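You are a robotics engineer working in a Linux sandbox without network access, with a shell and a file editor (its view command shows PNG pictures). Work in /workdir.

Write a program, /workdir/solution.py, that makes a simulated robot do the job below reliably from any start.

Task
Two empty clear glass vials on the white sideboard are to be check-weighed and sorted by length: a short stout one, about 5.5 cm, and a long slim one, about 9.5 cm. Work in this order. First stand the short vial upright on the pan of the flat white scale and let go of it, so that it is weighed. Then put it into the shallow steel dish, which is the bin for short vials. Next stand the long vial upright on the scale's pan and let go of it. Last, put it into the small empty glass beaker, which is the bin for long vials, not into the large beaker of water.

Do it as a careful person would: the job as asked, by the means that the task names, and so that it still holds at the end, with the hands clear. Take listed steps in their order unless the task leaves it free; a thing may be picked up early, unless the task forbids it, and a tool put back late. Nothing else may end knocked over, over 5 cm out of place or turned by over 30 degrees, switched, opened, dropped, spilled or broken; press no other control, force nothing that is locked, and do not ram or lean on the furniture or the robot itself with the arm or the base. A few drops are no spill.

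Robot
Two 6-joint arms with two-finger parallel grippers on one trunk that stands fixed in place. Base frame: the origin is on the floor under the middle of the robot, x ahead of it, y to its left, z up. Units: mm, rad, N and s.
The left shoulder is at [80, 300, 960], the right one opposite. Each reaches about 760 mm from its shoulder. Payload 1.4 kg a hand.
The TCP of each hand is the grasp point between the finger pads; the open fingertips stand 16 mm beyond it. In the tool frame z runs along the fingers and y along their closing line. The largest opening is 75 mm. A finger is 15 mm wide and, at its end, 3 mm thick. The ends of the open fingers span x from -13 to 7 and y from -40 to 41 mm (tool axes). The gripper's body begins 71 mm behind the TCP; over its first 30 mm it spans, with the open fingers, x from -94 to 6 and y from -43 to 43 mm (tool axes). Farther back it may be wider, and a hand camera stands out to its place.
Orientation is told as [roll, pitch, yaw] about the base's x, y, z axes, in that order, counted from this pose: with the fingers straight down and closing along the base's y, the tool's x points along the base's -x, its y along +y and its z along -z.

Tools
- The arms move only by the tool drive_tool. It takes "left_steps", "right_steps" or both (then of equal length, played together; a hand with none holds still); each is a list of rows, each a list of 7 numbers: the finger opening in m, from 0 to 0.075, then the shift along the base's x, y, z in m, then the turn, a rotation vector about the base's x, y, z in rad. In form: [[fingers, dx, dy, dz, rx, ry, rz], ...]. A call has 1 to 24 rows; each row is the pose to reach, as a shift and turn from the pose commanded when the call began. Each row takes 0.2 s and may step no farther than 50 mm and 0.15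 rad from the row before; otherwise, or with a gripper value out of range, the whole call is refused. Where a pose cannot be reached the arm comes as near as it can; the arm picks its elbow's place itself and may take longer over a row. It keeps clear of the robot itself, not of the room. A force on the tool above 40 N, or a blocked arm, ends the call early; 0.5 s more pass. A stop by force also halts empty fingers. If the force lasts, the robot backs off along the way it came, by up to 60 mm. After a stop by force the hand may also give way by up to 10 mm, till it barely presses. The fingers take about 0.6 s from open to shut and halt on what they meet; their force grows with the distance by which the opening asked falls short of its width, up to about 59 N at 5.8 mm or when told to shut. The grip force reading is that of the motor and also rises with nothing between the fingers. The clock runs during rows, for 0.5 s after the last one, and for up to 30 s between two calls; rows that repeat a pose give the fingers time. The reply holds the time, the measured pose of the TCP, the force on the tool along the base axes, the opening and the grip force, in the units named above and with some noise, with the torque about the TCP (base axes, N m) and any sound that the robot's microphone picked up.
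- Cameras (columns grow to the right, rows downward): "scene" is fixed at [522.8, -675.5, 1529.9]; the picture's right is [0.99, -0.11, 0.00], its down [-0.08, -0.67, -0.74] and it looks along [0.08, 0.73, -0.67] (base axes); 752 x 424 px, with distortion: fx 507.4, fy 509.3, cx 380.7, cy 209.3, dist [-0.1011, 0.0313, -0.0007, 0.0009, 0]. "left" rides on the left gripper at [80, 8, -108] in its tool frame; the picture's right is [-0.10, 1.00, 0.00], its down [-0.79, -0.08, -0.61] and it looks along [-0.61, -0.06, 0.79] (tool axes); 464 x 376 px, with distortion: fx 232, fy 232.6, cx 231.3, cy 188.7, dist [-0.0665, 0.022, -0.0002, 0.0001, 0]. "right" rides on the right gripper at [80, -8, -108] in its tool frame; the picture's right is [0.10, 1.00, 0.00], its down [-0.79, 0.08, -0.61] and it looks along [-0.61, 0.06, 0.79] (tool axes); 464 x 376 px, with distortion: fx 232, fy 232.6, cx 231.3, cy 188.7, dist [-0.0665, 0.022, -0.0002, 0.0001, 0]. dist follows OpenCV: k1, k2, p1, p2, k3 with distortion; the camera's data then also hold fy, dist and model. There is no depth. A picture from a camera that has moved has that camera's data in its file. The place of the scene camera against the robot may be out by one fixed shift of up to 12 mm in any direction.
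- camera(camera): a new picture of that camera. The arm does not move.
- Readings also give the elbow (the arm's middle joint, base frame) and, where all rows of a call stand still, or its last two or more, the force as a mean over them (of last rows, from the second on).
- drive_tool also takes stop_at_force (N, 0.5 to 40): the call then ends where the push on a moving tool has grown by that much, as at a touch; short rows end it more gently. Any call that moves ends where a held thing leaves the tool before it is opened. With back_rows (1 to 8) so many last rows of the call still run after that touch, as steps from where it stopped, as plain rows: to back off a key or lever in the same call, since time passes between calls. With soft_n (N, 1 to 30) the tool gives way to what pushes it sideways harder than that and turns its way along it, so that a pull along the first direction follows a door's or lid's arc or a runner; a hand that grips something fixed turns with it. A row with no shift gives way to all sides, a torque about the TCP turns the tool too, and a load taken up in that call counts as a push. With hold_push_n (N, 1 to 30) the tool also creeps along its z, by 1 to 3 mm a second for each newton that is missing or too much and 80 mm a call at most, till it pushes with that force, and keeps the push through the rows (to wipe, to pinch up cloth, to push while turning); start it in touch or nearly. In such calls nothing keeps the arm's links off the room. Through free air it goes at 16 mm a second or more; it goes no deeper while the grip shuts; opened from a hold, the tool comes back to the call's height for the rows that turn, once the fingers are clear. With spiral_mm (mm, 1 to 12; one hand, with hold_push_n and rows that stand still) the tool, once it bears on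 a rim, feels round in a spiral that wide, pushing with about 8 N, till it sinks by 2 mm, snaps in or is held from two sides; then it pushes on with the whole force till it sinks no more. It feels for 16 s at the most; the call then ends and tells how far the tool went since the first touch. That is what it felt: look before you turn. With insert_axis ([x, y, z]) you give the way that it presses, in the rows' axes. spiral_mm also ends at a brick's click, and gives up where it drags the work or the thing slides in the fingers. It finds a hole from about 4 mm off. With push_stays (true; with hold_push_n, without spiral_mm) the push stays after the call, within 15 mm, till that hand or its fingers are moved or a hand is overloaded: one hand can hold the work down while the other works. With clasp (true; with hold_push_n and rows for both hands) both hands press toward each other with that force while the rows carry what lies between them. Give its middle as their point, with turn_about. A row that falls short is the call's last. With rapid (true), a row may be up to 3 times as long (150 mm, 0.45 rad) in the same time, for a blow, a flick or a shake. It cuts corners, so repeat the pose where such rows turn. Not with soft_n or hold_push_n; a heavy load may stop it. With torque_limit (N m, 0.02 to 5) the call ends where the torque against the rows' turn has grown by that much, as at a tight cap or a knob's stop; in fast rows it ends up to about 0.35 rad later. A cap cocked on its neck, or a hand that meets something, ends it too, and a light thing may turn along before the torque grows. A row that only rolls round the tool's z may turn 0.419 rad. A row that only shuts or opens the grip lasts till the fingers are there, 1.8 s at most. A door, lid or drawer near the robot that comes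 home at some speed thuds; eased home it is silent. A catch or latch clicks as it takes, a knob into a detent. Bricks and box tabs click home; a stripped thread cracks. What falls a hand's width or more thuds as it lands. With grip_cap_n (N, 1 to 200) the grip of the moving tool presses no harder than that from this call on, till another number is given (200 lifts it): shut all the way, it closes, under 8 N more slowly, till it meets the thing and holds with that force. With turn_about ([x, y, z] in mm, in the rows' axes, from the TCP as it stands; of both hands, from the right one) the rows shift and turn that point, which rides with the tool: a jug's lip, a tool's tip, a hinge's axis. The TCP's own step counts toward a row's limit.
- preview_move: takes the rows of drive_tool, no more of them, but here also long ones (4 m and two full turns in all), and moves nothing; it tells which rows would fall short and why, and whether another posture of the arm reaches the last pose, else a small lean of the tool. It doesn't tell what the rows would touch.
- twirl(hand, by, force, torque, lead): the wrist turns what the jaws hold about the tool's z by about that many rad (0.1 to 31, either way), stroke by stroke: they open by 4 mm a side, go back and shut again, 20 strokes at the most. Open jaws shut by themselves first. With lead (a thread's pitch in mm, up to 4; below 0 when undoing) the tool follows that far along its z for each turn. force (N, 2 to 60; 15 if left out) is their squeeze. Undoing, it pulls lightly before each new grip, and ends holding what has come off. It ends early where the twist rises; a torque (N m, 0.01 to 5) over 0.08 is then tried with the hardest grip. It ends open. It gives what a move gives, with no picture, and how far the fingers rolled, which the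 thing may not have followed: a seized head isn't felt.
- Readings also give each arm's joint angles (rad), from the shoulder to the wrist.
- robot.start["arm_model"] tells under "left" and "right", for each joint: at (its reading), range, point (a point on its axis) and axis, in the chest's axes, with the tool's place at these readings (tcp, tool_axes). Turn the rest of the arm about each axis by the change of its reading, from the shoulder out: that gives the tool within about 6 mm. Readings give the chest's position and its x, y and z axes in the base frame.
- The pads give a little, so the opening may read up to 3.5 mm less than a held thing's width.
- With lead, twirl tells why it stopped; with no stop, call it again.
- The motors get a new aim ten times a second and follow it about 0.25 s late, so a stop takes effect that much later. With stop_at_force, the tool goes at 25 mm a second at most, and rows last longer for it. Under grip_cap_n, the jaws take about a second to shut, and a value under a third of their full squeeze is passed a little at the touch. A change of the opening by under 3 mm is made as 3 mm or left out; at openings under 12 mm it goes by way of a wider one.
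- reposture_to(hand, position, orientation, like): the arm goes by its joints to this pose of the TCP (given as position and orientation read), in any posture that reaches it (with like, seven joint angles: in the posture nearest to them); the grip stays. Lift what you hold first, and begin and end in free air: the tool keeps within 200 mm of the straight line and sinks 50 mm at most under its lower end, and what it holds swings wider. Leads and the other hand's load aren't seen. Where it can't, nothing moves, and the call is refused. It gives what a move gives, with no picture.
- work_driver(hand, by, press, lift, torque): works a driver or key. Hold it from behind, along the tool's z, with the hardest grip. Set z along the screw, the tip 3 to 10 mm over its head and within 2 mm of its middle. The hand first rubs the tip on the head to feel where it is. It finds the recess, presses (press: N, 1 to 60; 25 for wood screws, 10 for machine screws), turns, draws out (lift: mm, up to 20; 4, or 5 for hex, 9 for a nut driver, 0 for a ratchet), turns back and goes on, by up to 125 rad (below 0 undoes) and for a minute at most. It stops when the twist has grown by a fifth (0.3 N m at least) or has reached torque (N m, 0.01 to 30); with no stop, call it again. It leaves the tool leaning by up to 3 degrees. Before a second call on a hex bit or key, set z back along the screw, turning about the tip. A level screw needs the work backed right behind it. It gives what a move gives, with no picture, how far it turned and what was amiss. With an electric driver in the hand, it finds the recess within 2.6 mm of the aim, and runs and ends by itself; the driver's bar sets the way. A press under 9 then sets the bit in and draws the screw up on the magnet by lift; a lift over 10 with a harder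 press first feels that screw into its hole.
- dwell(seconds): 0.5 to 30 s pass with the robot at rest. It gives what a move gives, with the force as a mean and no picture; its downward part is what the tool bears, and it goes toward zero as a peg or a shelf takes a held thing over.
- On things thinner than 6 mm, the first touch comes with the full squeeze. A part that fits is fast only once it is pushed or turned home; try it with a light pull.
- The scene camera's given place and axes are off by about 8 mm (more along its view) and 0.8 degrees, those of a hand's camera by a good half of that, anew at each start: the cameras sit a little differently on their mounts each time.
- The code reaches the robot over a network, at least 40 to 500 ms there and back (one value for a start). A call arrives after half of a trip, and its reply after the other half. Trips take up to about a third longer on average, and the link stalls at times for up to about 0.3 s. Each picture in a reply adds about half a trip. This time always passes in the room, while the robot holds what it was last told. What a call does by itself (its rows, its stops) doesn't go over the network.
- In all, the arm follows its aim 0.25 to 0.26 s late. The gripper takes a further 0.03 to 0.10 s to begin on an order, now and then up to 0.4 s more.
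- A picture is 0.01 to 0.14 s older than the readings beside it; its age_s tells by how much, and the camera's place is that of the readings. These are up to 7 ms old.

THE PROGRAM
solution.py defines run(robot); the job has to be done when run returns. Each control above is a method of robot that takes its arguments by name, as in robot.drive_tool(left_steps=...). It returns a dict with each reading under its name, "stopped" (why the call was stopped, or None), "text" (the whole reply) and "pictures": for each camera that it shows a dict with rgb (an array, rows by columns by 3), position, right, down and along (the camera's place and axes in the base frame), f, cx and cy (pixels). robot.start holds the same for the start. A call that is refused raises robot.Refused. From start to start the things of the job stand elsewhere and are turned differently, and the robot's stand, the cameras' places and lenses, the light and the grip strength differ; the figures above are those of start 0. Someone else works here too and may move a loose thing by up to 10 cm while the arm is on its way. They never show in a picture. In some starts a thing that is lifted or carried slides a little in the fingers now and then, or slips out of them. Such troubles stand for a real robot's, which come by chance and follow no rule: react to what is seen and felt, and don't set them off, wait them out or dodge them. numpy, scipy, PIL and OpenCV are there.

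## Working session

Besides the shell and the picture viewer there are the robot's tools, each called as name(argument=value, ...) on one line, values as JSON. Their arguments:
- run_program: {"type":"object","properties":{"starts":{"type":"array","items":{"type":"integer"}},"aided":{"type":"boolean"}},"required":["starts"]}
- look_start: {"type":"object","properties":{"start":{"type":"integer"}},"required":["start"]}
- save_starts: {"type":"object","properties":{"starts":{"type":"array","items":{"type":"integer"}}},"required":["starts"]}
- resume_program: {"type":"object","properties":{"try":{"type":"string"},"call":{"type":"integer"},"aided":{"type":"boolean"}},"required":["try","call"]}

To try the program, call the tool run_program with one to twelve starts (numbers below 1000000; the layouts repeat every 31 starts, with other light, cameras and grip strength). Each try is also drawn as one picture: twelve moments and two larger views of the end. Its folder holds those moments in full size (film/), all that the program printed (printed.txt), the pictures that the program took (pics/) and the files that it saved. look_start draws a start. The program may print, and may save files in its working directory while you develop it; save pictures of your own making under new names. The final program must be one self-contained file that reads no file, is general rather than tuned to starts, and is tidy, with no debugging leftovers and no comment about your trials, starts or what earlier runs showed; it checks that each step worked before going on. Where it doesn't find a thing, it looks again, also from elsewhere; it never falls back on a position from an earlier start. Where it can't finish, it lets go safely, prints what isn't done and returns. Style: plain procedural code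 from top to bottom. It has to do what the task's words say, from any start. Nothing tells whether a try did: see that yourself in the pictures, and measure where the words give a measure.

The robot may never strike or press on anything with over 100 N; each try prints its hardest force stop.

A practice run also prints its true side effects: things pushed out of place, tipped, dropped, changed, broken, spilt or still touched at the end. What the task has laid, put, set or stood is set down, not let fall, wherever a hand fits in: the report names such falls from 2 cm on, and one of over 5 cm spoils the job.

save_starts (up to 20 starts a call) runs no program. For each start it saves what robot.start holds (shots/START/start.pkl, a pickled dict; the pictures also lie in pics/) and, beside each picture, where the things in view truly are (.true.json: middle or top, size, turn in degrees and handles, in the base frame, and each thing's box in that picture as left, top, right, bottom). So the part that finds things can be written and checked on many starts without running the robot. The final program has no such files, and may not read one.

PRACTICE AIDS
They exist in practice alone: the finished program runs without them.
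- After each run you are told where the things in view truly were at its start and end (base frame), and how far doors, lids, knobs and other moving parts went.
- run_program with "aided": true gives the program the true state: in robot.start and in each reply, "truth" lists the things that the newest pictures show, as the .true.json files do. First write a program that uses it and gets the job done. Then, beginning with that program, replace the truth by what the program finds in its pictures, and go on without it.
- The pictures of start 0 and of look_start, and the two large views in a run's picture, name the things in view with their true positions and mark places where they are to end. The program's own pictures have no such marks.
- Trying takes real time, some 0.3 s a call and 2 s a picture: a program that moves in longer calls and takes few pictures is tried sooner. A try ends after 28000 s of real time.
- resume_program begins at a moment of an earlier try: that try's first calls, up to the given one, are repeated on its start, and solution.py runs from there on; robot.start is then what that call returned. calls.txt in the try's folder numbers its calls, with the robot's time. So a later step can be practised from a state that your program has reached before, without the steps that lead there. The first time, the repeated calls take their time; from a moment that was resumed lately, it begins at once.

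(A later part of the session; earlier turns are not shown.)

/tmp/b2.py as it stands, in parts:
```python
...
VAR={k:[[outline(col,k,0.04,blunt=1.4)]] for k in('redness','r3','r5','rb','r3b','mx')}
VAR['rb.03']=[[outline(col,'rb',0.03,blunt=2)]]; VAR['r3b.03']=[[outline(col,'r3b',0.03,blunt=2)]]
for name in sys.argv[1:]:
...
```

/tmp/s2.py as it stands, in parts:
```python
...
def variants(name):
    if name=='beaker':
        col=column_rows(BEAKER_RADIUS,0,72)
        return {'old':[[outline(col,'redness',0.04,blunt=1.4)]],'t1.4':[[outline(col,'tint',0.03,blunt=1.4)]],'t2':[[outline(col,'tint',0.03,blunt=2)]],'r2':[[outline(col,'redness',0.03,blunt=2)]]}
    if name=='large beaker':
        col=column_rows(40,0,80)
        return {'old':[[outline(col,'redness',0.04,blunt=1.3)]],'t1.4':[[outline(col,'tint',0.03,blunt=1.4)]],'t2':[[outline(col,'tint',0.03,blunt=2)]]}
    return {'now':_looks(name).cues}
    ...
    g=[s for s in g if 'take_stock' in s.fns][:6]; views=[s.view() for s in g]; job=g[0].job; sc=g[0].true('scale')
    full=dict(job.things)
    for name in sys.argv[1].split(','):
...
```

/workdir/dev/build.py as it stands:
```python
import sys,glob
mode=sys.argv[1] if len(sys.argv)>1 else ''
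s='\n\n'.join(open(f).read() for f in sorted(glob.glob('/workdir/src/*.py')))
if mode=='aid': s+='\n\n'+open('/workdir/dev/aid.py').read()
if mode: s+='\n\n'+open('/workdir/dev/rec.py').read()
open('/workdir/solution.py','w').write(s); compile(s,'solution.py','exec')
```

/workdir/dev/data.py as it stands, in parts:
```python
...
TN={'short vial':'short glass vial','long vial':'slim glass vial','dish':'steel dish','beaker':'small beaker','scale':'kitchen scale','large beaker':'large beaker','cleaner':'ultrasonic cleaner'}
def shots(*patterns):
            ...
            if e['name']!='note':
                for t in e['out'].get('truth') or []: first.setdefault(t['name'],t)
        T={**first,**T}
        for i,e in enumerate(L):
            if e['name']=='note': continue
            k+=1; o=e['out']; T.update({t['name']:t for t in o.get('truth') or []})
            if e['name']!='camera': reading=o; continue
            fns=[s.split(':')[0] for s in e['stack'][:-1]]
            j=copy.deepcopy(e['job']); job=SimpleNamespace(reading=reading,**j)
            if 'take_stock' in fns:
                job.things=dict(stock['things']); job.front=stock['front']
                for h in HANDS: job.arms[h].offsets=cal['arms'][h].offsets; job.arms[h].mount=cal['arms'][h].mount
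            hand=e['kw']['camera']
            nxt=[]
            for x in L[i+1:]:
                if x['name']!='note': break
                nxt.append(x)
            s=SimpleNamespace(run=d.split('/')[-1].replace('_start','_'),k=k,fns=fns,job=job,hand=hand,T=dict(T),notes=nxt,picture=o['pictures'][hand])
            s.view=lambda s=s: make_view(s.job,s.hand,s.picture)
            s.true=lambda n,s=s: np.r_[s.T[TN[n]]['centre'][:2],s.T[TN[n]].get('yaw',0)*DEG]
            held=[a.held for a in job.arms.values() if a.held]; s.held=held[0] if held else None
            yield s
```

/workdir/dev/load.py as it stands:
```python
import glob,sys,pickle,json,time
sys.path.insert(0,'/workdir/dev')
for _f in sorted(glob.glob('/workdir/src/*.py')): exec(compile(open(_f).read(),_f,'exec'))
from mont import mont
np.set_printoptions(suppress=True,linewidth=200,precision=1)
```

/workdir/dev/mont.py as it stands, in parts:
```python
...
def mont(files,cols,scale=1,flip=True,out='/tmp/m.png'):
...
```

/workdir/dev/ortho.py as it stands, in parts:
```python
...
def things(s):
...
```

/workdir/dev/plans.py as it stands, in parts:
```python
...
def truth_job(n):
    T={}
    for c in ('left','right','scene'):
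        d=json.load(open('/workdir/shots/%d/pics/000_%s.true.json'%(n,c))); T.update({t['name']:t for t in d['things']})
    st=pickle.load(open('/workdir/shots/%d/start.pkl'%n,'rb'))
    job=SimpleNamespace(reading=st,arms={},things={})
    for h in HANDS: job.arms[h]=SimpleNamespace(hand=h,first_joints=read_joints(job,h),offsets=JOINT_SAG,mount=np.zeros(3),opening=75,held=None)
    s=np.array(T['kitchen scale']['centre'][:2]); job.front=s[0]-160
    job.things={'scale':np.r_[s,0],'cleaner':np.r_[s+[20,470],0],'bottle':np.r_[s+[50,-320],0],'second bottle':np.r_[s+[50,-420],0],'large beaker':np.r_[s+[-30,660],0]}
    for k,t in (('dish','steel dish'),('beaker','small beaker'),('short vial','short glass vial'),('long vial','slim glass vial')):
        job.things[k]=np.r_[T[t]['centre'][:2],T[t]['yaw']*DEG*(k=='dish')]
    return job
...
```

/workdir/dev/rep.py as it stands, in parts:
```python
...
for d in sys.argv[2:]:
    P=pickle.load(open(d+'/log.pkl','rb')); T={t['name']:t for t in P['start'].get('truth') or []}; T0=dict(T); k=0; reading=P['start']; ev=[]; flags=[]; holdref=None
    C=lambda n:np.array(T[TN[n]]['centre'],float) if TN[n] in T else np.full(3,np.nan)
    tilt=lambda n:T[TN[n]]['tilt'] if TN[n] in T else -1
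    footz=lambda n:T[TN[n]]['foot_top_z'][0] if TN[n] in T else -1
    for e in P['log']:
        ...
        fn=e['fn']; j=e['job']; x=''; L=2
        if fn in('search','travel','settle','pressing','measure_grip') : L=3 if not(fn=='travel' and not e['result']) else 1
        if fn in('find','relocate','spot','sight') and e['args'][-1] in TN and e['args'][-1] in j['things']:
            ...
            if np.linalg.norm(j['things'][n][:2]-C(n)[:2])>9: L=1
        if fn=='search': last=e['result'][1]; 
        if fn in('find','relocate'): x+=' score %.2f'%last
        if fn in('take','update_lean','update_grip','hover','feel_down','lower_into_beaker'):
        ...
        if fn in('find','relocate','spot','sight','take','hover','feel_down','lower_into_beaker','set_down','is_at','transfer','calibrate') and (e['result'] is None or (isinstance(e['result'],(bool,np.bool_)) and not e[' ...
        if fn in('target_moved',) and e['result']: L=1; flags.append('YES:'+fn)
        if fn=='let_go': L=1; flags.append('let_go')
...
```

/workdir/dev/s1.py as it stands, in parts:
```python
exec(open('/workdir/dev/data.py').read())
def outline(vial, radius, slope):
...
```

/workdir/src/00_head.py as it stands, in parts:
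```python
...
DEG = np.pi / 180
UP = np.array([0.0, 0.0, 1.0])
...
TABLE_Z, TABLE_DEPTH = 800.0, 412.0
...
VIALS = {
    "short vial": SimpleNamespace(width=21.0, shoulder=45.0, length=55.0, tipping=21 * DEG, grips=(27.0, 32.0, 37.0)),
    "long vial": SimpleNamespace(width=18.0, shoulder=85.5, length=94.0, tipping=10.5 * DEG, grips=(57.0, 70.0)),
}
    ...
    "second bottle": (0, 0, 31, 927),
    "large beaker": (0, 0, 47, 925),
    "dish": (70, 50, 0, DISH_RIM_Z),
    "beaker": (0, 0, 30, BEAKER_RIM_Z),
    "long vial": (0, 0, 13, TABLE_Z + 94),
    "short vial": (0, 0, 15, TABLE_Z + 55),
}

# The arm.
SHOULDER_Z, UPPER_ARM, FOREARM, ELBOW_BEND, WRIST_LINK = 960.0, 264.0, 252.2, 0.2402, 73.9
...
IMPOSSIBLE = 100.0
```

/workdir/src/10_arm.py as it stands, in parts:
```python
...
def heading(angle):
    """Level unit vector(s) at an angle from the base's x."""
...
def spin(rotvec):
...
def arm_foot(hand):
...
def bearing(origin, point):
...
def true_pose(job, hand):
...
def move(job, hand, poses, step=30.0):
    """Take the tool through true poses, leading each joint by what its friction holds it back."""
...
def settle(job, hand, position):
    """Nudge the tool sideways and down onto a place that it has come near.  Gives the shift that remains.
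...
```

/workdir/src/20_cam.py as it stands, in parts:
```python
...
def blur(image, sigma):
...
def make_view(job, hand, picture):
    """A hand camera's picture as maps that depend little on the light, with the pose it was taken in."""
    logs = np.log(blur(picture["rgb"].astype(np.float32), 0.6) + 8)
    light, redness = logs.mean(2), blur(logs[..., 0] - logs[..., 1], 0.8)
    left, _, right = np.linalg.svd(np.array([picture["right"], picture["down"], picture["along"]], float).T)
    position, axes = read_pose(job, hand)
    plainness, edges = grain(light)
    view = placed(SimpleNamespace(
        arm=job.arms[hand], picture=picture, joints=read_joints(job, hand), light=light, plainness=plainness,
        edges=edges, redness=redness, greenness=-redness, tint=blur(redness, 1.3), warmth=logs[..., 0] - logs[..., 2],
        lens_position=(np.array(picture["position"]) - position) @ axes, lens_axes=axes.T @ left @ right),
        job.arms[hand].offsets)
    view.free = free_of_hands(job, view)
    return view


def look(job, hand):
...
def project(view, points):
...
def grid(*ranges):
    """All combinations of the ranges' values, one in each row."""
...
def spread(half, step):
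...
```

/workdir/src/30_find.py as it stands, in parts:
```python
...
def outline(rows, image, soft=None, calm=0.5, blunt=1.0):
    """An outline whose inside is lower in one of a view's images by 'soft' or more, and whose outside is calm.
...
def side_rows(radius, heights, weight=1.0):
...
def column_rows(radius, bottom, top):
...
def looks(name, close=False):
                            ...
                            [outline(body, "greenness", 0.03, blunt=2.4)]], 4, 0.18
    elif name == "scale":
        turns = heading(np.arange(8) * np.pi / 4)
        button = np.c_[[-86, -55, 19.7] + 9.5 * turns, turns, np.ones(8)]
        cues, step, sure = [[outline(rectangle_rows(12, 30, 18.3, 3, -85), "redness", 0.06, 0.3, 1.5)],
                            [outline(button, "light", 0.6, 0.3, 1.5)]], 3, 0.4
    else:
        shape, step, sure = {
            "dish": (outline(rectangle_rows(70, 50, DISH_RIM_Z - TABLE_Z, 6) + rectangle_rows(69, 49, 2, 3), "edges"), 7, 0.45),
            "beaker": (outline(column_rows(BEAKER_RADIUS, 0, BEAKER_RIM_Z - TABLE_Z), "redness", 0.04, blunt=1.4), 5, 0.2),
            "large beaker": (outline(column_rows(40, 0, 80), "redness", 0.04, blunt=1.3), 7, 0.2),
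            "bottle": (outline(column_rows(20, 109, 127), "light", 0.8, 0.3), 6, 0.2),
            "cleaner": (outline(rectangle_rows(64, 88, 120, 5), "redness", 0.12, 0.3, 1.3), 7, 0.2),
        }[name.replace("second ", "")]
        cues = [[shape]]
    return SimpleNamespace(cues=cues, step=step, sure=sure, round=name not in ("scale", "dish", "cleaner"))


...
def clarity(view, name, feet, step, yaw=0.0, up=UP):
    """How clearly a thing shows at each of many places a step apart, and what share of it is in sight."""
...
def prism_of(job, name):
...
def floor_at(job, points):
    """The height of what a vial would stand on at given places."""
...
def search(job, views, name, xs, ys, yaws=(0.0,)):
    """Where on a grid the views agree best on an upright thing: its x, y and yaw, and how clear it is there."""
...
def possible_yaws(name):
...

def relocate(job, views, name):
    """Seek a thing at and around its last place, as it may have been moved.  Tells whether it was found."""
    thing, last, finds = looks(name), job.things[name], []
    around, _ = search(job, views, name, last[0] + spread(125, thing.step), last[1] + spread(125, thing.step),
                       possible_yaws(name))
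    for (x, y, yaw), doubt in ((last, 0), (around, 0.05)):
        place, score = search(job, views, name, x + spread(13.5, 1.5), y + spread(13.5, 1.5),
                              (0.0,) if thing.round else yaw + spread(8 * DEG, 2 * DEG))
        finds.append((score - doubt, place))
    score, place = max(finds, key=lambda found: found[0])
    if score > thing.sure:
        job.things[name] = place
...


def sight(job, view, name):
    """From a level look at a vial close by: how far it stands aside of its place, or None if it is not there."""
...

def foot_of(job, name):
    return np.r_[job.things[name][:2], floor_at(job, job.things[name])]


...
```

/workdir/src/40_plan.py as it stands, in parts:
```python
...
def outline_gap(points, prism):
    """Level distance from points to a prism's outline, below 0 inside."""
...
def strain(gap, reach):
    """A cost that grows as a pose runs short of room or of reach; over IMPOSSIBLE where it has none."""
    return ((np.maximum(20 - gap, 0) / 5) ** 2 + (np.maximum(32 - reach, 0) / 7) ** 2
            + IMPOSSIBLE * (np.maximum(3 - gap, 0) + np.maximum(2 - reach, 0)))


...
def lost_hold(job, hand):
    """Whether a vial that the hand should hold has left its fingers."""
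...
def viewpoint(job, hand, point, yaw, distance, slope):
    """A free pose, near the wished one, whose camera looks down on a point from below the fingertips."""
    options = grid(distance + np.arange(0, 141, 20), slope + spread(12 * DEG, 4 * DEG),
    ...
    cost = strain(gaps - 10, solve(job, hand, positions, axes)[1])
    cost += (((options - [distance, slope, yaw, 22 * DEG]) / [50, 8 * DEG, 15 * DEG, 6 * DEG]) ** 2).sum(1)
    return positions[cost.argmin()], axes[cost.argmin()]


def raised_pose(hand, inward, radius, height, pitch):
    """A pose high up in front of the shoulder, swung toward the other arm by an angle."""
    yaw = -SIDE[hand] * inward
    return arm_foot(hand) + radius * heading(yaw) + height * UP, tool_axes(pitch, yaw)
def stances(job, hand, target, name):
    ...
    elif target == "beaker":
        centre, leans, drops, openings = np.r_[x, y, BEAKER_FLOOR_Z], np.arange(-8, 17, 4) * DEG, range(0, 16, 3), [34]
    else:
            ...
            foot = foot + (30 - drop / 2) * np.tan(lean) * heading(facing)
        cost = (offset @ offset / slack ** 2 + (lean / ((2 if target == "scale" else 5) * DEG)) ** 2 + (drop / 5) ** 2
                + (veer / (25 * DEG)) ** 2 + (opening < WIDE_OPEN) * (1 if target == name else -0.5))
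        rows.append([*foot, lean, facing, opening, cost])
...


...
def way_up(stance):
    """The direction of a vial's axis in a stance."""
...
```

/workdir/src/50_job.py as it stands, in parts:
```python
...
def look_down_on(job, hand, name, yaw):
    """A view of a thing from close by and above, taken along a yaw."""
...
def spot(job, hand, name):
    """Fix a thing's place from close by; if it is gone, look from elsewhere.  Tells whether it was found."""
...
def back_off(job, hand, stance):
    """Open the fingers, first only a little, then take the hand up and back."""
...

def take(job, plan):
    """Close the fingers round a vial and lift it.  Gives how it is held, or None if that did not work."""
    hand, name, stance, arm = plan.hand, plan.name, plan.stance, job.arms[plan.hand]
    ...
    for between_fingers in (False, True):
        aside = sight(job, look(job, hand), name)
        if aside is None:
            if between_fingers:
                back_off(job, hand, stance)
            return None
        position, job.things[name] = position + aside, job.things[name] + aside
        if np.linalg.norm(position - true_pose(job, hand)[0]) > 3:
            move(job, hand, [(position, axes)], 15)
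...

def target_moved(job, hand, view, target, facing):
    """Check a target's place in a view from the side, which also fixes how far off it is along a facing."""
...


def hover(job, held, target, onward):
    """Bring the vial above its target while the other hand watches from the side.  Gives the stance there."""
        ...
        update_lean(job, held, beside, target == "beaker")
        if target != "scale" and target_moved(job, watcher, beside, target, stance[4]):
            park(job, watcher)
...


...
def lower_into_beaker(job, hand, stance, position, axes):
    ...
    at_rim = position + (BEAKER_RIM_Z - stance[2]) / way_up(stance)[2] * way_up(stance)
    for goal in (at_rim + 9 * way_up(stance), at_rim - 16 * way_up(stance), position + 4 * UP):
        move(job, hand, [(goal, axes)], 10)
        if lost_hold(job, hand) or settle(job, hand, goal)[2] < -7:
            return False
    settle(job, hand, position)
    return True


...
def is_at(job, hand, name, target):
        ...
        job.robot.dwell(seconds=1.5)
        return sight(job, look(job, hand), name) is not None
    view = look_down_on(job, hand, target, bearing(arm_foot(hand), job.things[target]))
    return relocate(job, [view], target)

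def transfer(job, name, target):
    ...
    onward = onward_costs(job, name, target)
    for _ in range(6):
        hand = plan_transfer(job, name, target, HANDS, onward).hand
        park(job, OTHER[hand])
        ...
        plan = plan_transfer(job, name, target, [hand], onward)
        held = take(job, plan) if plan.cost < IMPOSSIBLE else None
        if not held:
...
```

```bash
cd /workdir; sed -i "s/^VAR\['rb.03'\]/VAR['r2']=[[outline(col,'redness',0.03,blunt=2)]]; VAR['rb.03']/" /tmp/b2.py; python3 /tmp/b2.py r2
python3 - <<'E'
p='src/20_cam.py'; s=open(p).read()
s=s.replace(" tint=blur(redness, 1.3),","")
open(p,'w').write(s)
p='src/00_head.py'; s=open(p).read()
s=s.replace('''    "large beaker": (0, 0, 47, 925),\n''',"")
open(p,'w').write(s)
p='src/30_find.py'; s=open(p).read()
s=s.replace('''"redness", 0.04, blunt=1.4), 5, 0.2),
            "large beaker": (outline(column_rows(40, 0, 80), "redness", 0.04, blunt=1.3), 7, 0.2),
''','''"redness", 0.03, blunt=2), 5, 0.35),
''')
open(p,'w').write(s)
E
sed -i "s/    if name=='beaker':/    if 0:/; s/full=dict(job.things)/full={k:v for k,v in job.things.items() if k in SHAPES}/" /tmp/s2.py;  python3 /tmp/s2.py "beaker" '008*' '009*'
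```

```text
r2       high  true min 0.49 med 0.57 | range err 1.5 max 3.1 aside 1.4 max 3.4 | false med 0.18 max 0.25 | margin min 0.30 | coarse 0.36
r2       highH true min 0.63 med 0.64 | range err 6.5 max 8.7 aside 1.5 max 3.0 | false med 0.33 max 0.38 | margin min 0.25 | coarse 0.23
r2       low   true min 0.47 med 0.61 | range err 3.9 max 13.9 aside 2.2 max 5.6 | false med 0.31 max 0.53 | margin min 0.01 | coarse 0.02
r2       full  true min 0.48 med 0.52 | range err 1.6 max 3.1 aside 1.5 max 3.0 | false med 0.18 max 0.20 | margin min 0.30 | coarse 0.36
beaker now true min 0.67 med 0.70 false med 0.22 max 0.24 margin min 0.43 ratio min 2.77 err max 7
```

```bash
cd /workdir; sed -i 's/"edges"), 7, 0.45)/"edges"), 7, 0.55)/' src/30_find.py
cat > /tmp/v1.py <<'E'
exec(open('/workdir/dev/data.py').read())
D=[];ims=[]
for s in shots(*sys.argv[1:]):
    n=[x for x in s.notes if x['fn']=='sight']
    if not n: continue
    name=n[0]['args'][-1]; t=s.T[TN[name]]
    if t['tilt']>8 or np.linalg.norm(s.true(name)[:2]-s.job.things[name][:2])>15: continue
    s.job.reading={k:v for k,v in s.job.reading.items() if k!='pictures'}
    dist=np.linalg.norm(true_pose(s.job,s.hand)[0][:2]-s.true(name)[:2])
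    D.append((name,s.run,s.k,s.job,s.hand,s.picture,s.true(name),dist<25))
    if n[0]['result'] is None:
        v=s.view(); foot=np.r_[s.true(name)[:2],t['foot_top_z'][0]]; c=project(v,foot+[0,0,VIALS[name].length/2]).astype(int)
        im=s.picture['rgb'].copy()
        for z in (0,VIALS[name].shoulder,VIALS[name].length): cv2.circle(im,tuple(project(v,foot+[0,0,z]).astype(int)),1,(255,0,0),-1)
        im=np.pad(im,((100,100),(130,130),(0,0)))[c[1]+10:c[1]+190,c[0]+60:c[0]+200][::-1,::-1,::-1].copy(); cv2.putText(im,s.run+':%d'%s.k,(3,12),0,.4,(0,255,255)); ims.append(im)
print(len(D)); pickle.dump(D,open('/tmp/sight.pkl','wb'))
if ims: mont(ims[:16],8,1.2)
E
python3 /tmp/v1.py '008*' '009*'
```

```text
131
```

View /tmp/m.png

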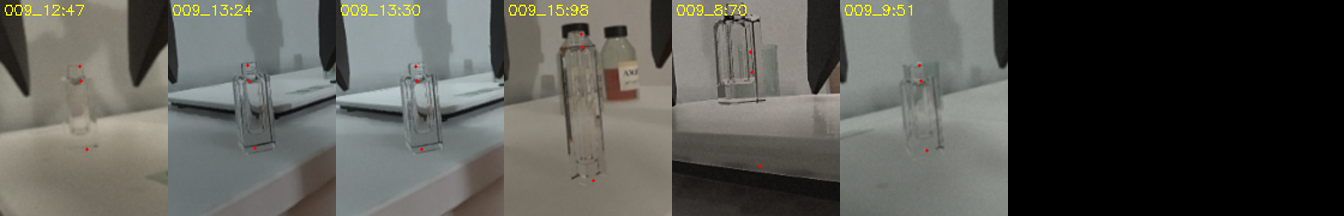

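```bash
cd /workdir; cat > /tmp/v2.py <<'E'
exec(open('/workdir/dev/data.py').read())
D=[d for d in pickle.load(open('/tmp/sight.pkl','rb')) if (d[1],d[2])!=('009_8',70)]
def mk(job,h,pic):
    v=make_view(job,h,pic); H,W=v.light.shape; up=UP@v.axes
    y,x=np.mgrid[:H,:W]; dx=up[0]-up[2]*(x-pic['cx'])/pic['f']; dy=up[1]-up[2]*(y-pic['cy'])/pic['f']; n=dx*dx+dy*dy+1e-6
    down,across=np.gradient(v.light); xx,xy,yy=(blur(p,1.2) for p in(across*across,across*down,down*down))
    for tag,eps in(('a',0.02),('b',0.01),('c',0.006)):
        e=np.array([xx-yy,2*xy])/(xx+yy+eps**2)
        u=np.float32((e[0]*(dy*dy-dx*dx)-e[1]*2*dx*dy)/n)
        setattr(v,'st'+tag,-blur(np.maximum(u,0),1.2))
    return v
_looks=looks
def variant(vn):
    def L(name,close=False):
        b=_looks(name,close); vial=VIALS[name]; body=column_rows(0.55*vial.width,2,vial.length-3)
        sides=side_rows(0.6*vial.width,np.linspace(6,vial.shoulder-3,7))
        if vn=='old': return b
        img,soft,bl,rows=vn.split(',')
        b.cues=b.cues+[[outline(dict(body=body,sides=sides)[rows],img,float(soft),blunt=float(bl))]]
        return b
    return L
R={vn:[] for vn in sys.argv[1:]}
for name,run,k,job,h,pic,t,near in D:
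    v=mk(job,h,pic); foot=np.r_[t[:2],floor_at(job,t)]; F=spin(bearing(v.eye,foot)*UP)
    sh=grid([0],spread(12,0.75),spread(6,1.5))@F.T
    for vn in R:
        looks=variant(vn)
        def best(f):
            c,s=clarity(v,name,f+sh,1); sc=c/(.7*s+.3)-0.0003*(sh**2).sum(1); return sc.max(),sh[sc.argmax()]@F[:,1]
        s1,e=best(foot); fs=max(best(foot+a*F[:,1])[0] for a in(-85,-60,-38,38,60,85))
        R[vn].append((name=='short vial',near,s1,e,fs))
for vn,r in R.items():
    r=np.array(r,float)
    for short in(1,0):
        x=r[r[:,0]==short]; print(vn.ljust(20),'short' if short else 'long ','true min %.2f p10 %.2f med %.2f | false med %.2f p90 %.2f max %.2f | aside sd %.1f max %.1f'%(x[:,2].min(),np.percentile(x[:,2],10),np.median(x[:,2]),np.median(x[:,4]),np.percentile(x[:,4],90),x[:,4].max(),x[:,3].std(),abs(x[:,3]).max()))
E
python3 /tmp/v2.py old sta,0.2,2.4,body stb,0.25,2.4,body stc,0.25,2.4,body stb,0.25,2.4,sides stb,0.25,3.2,body
```

```text
old                  short true min 0.14 p10 0.25 med 0.33 | false med 0.09 p90 0.19 max 0.31 | aside sd 2.4 max 6.8
old                  long  true min 0.18 p10 0.22 med 0.33 | false med 0.08 p90 0.13 max 0.15 | aside sd 2.2 max 4.5
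sta,0.2,2.4,body     short true min 0.10 p10 0.19 med 0.32 | false med 0.10 p90 0.18 max 0.33 | aside sd 2.9 max 8.2
sta,0.2,2.4,body     long  true min 0.04 p10 0.12 med 0.29 | false med 0.08 p90 0.12 max 0.16 | aside sd 2.2 max 5.2
stb,0.25,2.4,body    short true min 0.09 p10 0.17 med 0.31 | false med 0.09 p90 0.17 max 0.32 | aside sd 2.8 max 7.5
stb,0.25,2.4,body    long  true min 0.04 p10 0.11 med 0.27 | false med 0.08 p90 0.11 max 0.17 | aside sd 2.2 max 5.2
stc,0.25,2.4,body    short true min 0.09 p10 0.17 med 0.31 | false med 0.09 p90 0.17 max 0.31 | aside sd 2.8 max 7.5
stc,0.25,2.4,body    long  true min 0.03 p10 0.11 med 0.26 | false med 0.08 p90 0.11 max 0.18 | aside sd 2.2 max 5.2
stb,0.25,2.4,sides   short true min 0.11 p10 0.24 med 0.40 | false med 0.13 p90 0.23 max 0.39 | aside sd 2.9 max 9.0
stb,0.25,2.4,sides   long  true min 0.07 p10 0.13 med 0.32 | false med 0.10 p90 0.15 max 0.18 | aside sd 2.4 max 5.2
stb,0.25,3.2,body    short true min 0.11 p10 0.19 med 0.33 | false med 0.09 p90 0.18 max 0.29 | aside sd 2.6 max 7.5
stb,0.25,3.2,body    long  true min 0.05 p10 0.14 med 0.31 | false med 0.07 p90 0.13 max 0.16 | aside sd 2.2 max 5.2
```

```bash
cd /workdir; python3 - <<'E'
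p='src/30_find.py'; s=open(p).read()
a=s.index('def relocate('); b=s.index('def foot_of(')
s=s[:a]+'''def pin_down(job, views, name, place):
    """A thing's exact place near a rough one, and how clear it is there."""
    x, y, yaw = place
    return search(job, views, name, x + spread(13.5, 1.5), y + spread(13.5, 1.5),
                  (0.0,) if looks(name).round else yaw + spread(8 * DEG, 2 * DEG))


def relocate(job, views, name):
    """Seek a thing at and around its last place, as it may have been moved.  Tells whether it was found."""
    thing, last = looks(name), job.things[name]
    around, _ = search(job, views, name, last[0] + spread(125, thing.step), last[1] + spread(125, thing.step),
                       possible_yaws(name))
    place, score = pin_down(job, views, name, last)
    elsewhere, other_score = pin_down(job, views, name, around)
    if other_score > score + 0.05:
        place, score = elsewhere, other_score
    if score > thing.sure:
        job.things[name] = place
    return score > thing.sure


def sight(job, view, name):
    """From a level look at a vial close by: how far it stands aside of its place, and how clear it is there."""
    foot = foot_of(job, name)
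    shifts = grid([0], spread(12, 0.75), spread(6, 1.5)) @ spin(bearing(view.eye, foot) * UP).T
    clear, seen = clarity(view, name, foot + shifts, 1)
    scores = clear / (0.7 * seen + 0.3) - 0.0003 * (shifts ** 2).sum(1)
    return shifts[scores.argmax()] * [1, 1, 0], scores.max()


'''+s[b:]
open(p,'w').write(s)

p='src/40_plan.py'; s=open(p).read()
s=s.replace('''    cost += (((options - [distance, slope, yaw, 22 * DEG]) / [50, 8 * DEG, 15 * DEG, 6 * DEG]) ** 2).sum(1)
''','''    cost += (((options - [distance, slope, yaw, 22 * DEG]) / [50, 8 * DEG, 15 * DEG, 6 * DEG]) ** 2).sum(1)
    sight_lines = point + (spread(200, 25)[:, None, None] / far[:, None]) * (point - eyes)
    for name in job.things.keys() & CLUTTER:
        prism = prism_of(job, name)
        gap = np.hypot(np.maximum(outline_gap(sight_lines, prism), 0), np.maximum(sight_lines[..., 2] - prism[6], 0))
        cost += (np.maximum(30 - gap.min(0), 0) / 13) ** 2
''')
s=s.replace('''    """A free pose, near the wished one, whose camera looks down on a point from below the fingertips."""''','''    """A free pose near the wished one that looks down on a point, with no clutter before or behind it."""''')
s=s.replace("np.arange(-8, 17, 4) * DEG, range(0, 16, 3), [34]","np.arange(-8, 21, 4) * DEG, range(0, 31, 3), [34]")
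s=s.replace("+ (drop / 5) ** 2\n","+ (drop / 5) ** 2\n")
open(p,'w').write(s)

p='src/00_head.py'; s=open(p).read()
s=s.replace('''    "short vial": (0, 0, 15, TABLE_Z + 55),
}
''','''    "short vial": (0, 0, 15, TABLE_Z + 55),
}
CLUTTER = {"bottle", "second bottle"}  # against these, clear glass is hard to make out
''')
open(p,'w').write(s)

p='src/50_job.py'; s=open(p).read()
s=s.replace('''def take(job, plan):
    """Close the fingers round a vial and lift it.  Gives how it is held, or None if that did not work."""''','''def take(job, plan, faintest):
    """Close the fingers round a vial and lift it.  Gives how it is held, or None if that did not work.

    The hand gives up on its way in where the vial shows less clearly than 'faintest'.
    """''')
s=s.replace('''        aside = sight(job, look(job, hand), name)
        if aside is None:
            if between_fingers:
                back_off(job, hand, stance)
            return None
        position, job.things[name] = position + aside, job.things[name] + aside
''','''        aside, score = sight(job, look(job, hand), name)
        if score < faintest:
            if between_fingers:
                back_off(job, hand, stance)
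            return None
        if score > looks(name).sure:
            position, job.things[name] = position + aside, job.things[name] + aside
''')
a=s.index('def target_moved('); b=s.index('def hover(')
s=s[:a]+'''def bin_moved(job, hand, view, target, facing):
    """Check a bin's place in a view from the side, which also fixes how far off it is along a facing."""
    last = job.things[target]
    if not relocate(job, [view], target) or np.linalg.norm((job.things[target] - last)[:2]) > 20:
        job.things[target] = last
        if not spot(job, hand, target) or np.linalg.norm((job.things[target] - last)[:2]) > 15:
            return True
    across = heading(bearing(view.eye, last) + np.pi / 2)
    shift = (pin_down(job, [view], target, last)[0] - last) * [1, 1, 0]
    job.things[target] = last + np.clip((shift @ across) / (heading(facing) @ across), -14, 14) * heading(facing)
    return False


'''+s[b:]
s=s.replace("target_moved(job, watcher","bin_moved(job, watcher")
s=s.replace('''        return sight(job, look(job, hand), name) is not None
''','''        if sight(job, look(job, hand), name)[1] > looks(name).sure:
            return True
        view = look_down_on(job, hand, name, bearing(arm_foot(hand), job.things[name]))
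        return pin_down(job, [view], name, job.things[name])[1] > looks(name).sure
''')
s=s.replace('''    for _ in range(6):
        hand = plan_transfer''','''    for attempt in range(6):
        hand = plan_transfer''')
s=s.replace("held = take(job, plan) if","held = take(job, plan, 0.08 if attempt else 0.16) if")
s=s.replace('''    for goal in (at_rim + 9 * way_up(stance), at_rim - 16 * way_up(stance), position + 4 * UP):
        move(job, hand, [(goal, axes)], 10)
        if lost_hold(job, hand) or settle(job, hand, goal)[2] < -7:
            return False
    settle(job, hand, position)
    return True''','''    for goal in (at_rim + 9 * way_up(stance), at_rim - 16 * way_up(stance), position + UP):
        move(job, hand, [(goal, axes)], 10)
        if lost_hold(job, hand) or settle(job, hand, goal)[2] < -7:
            return False
    return True''')
open(p,'w').write(s)
p='dev/rec.py'; s=open(p).read(); s=s.replace('target_moved','bin_moved pin_down'); open(p,'w').write(s)
p='dev/rep.py'; s=open(p).read(); s=s.replace("'target_moved'","'bin_moved'").replace("if fn in('search','travel'","if fn in('search','pin_down','travel'")
s=s.replace("        if fn=='search': last=e['result'][1]; \n","        if fn=='search': last=max(e['result'][1],last if prevfn=='pin_down' else -1)\n        prevfn=fn\n        if fn=='sight' and e['result'][1]<0.18: L=1; flags.append('weak%.2f'%e['result'][1])\n")
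s=s.replace("holdref=None","holdref=None; prevfn=None; last=-1")
open(p,'w').write(s)
E
python3 dev/build.py dbg; python3 dev/plans.py 1 6 19 11
```

```text
Traceback (most recent call last):
  File "/workdir/dev/plans.py", line 22, in <module>
    onward=onward_costs(job,name,target); plan=plan_transfer(job,name,target,HANDS,onward)
  File "/workdir/src/40_plan.py", line 227, in onward_costs
    table, taking = stance_costs(job, hand, target, name, pitches, feet)
                    ~~~~~~~~~~~~^^^^^^^^^^^^^^^^^^^^^^^^^^^^^^^^^^^^^^^^
  File "/workdir/src/40_plan.py", line 206, in stance_costs
    [pose_strain(job, hand, position + shift, axes, opening, skip) for shift in shifts], 0)
     ~~~~~~~~~~~^^^^^^^^^^^^^^^^^^^^^^^^^^^^^^^^^^^^^^^^^^^^^^^^^^
  File "/workdir/src/40_plan.py", line 69, in pose_strain
    gap = clearance(positions, axes, hand_spheres(hand, opening), prisms(job, skip))
                                                                  ~~~~~~^^^^^^^^^^^
  File "/workdir/src/40_plan.py", line 9, in prisms
    rows.append([*prism_of(job, name), name == "dish"])
                  ~~~~~~~~^^^^^^^^^^^
  File "/workdir/src/30_find.py", line 115, in prism_of
    return np.r_[job.things[name], SHAPES[name]]
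                                   ~~~~~~^^^^^^
KeyError: 'large beaker'
```

```bash
cd /workdir; sed -i "s/,'large beaker':np.r_\[s+\[-30,660\],0\]//" dev/plans.py; sed -i "s/j=copy.deepcopy(e\['job'\]); /j=copy.deepcopy(e['job']); j['things'].pop('large beaker',0); stock['things'].pop('large beaker',0); /" dev/data.py; python3 dev/plans.py 1 6 19 11
```

```text
 1 |r p54 h37 r 41 g16>r 42 g22 |l p58 h32 r 38 g18>r104 g19 |r p58 h57 r198 g45>r 37 g29 |r p66 h70 r 60 g21>r  7 g 6 lean12 drop15
 6 |l p58 h37 r134 g14>r 31 g16 |l p58 h32 r 29 g18>r165 g24 |r p58 h57 r124 g31>r 37 g29 |r p62 h70 r 48 g31>r  2 g13 lean12 drop12
19 |r p46 h32 r 93 g18>r 55 g16 |l p54 h32 r 38 g17>r120 g13 |r p46 h57 r189 g29>r 41 g41 |r p62 h70 r 96 g27>r  4 g13 lean12 drop12
11 |r p50 h32 r 53 g19>r 39 g17 |l p54 h37 r 34 g17>r108 g16 |r p50 h57 r177 g42>r 37 g42 |r p66 h70 r 88 g17>r 14 g14 lean8 drop12
```

```bash
cd /workdir; python3 - <<'E'
p='src/40_plan.py'; s=open(p).read()
s=s.replace('''(np.maximum(32 - reach, 0) / 7) ** 2
            + IMPOSSIBLE''','''(np.maximum(32 - reach, 0) / 7) ** 2
            + (np.maximum(10 - reach, 0) / 2) ** 2 + IMPOSSIBLE''')
open(p,'w').write(s)
E
python3 dev/plans.py 1 6 19 | cut -d'|' -f1,5; python3 dev/build.py dbg
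```

```text
 1 |r p62 h70 r 48 g31>r 10 g 5 lean16 drop15
 6 |r p66 h70 r 60 g21>r  9 g 6 lean12 drop15
19 |r p66 h70 r105 g19>r 12 g 6 lean12 drop15
```

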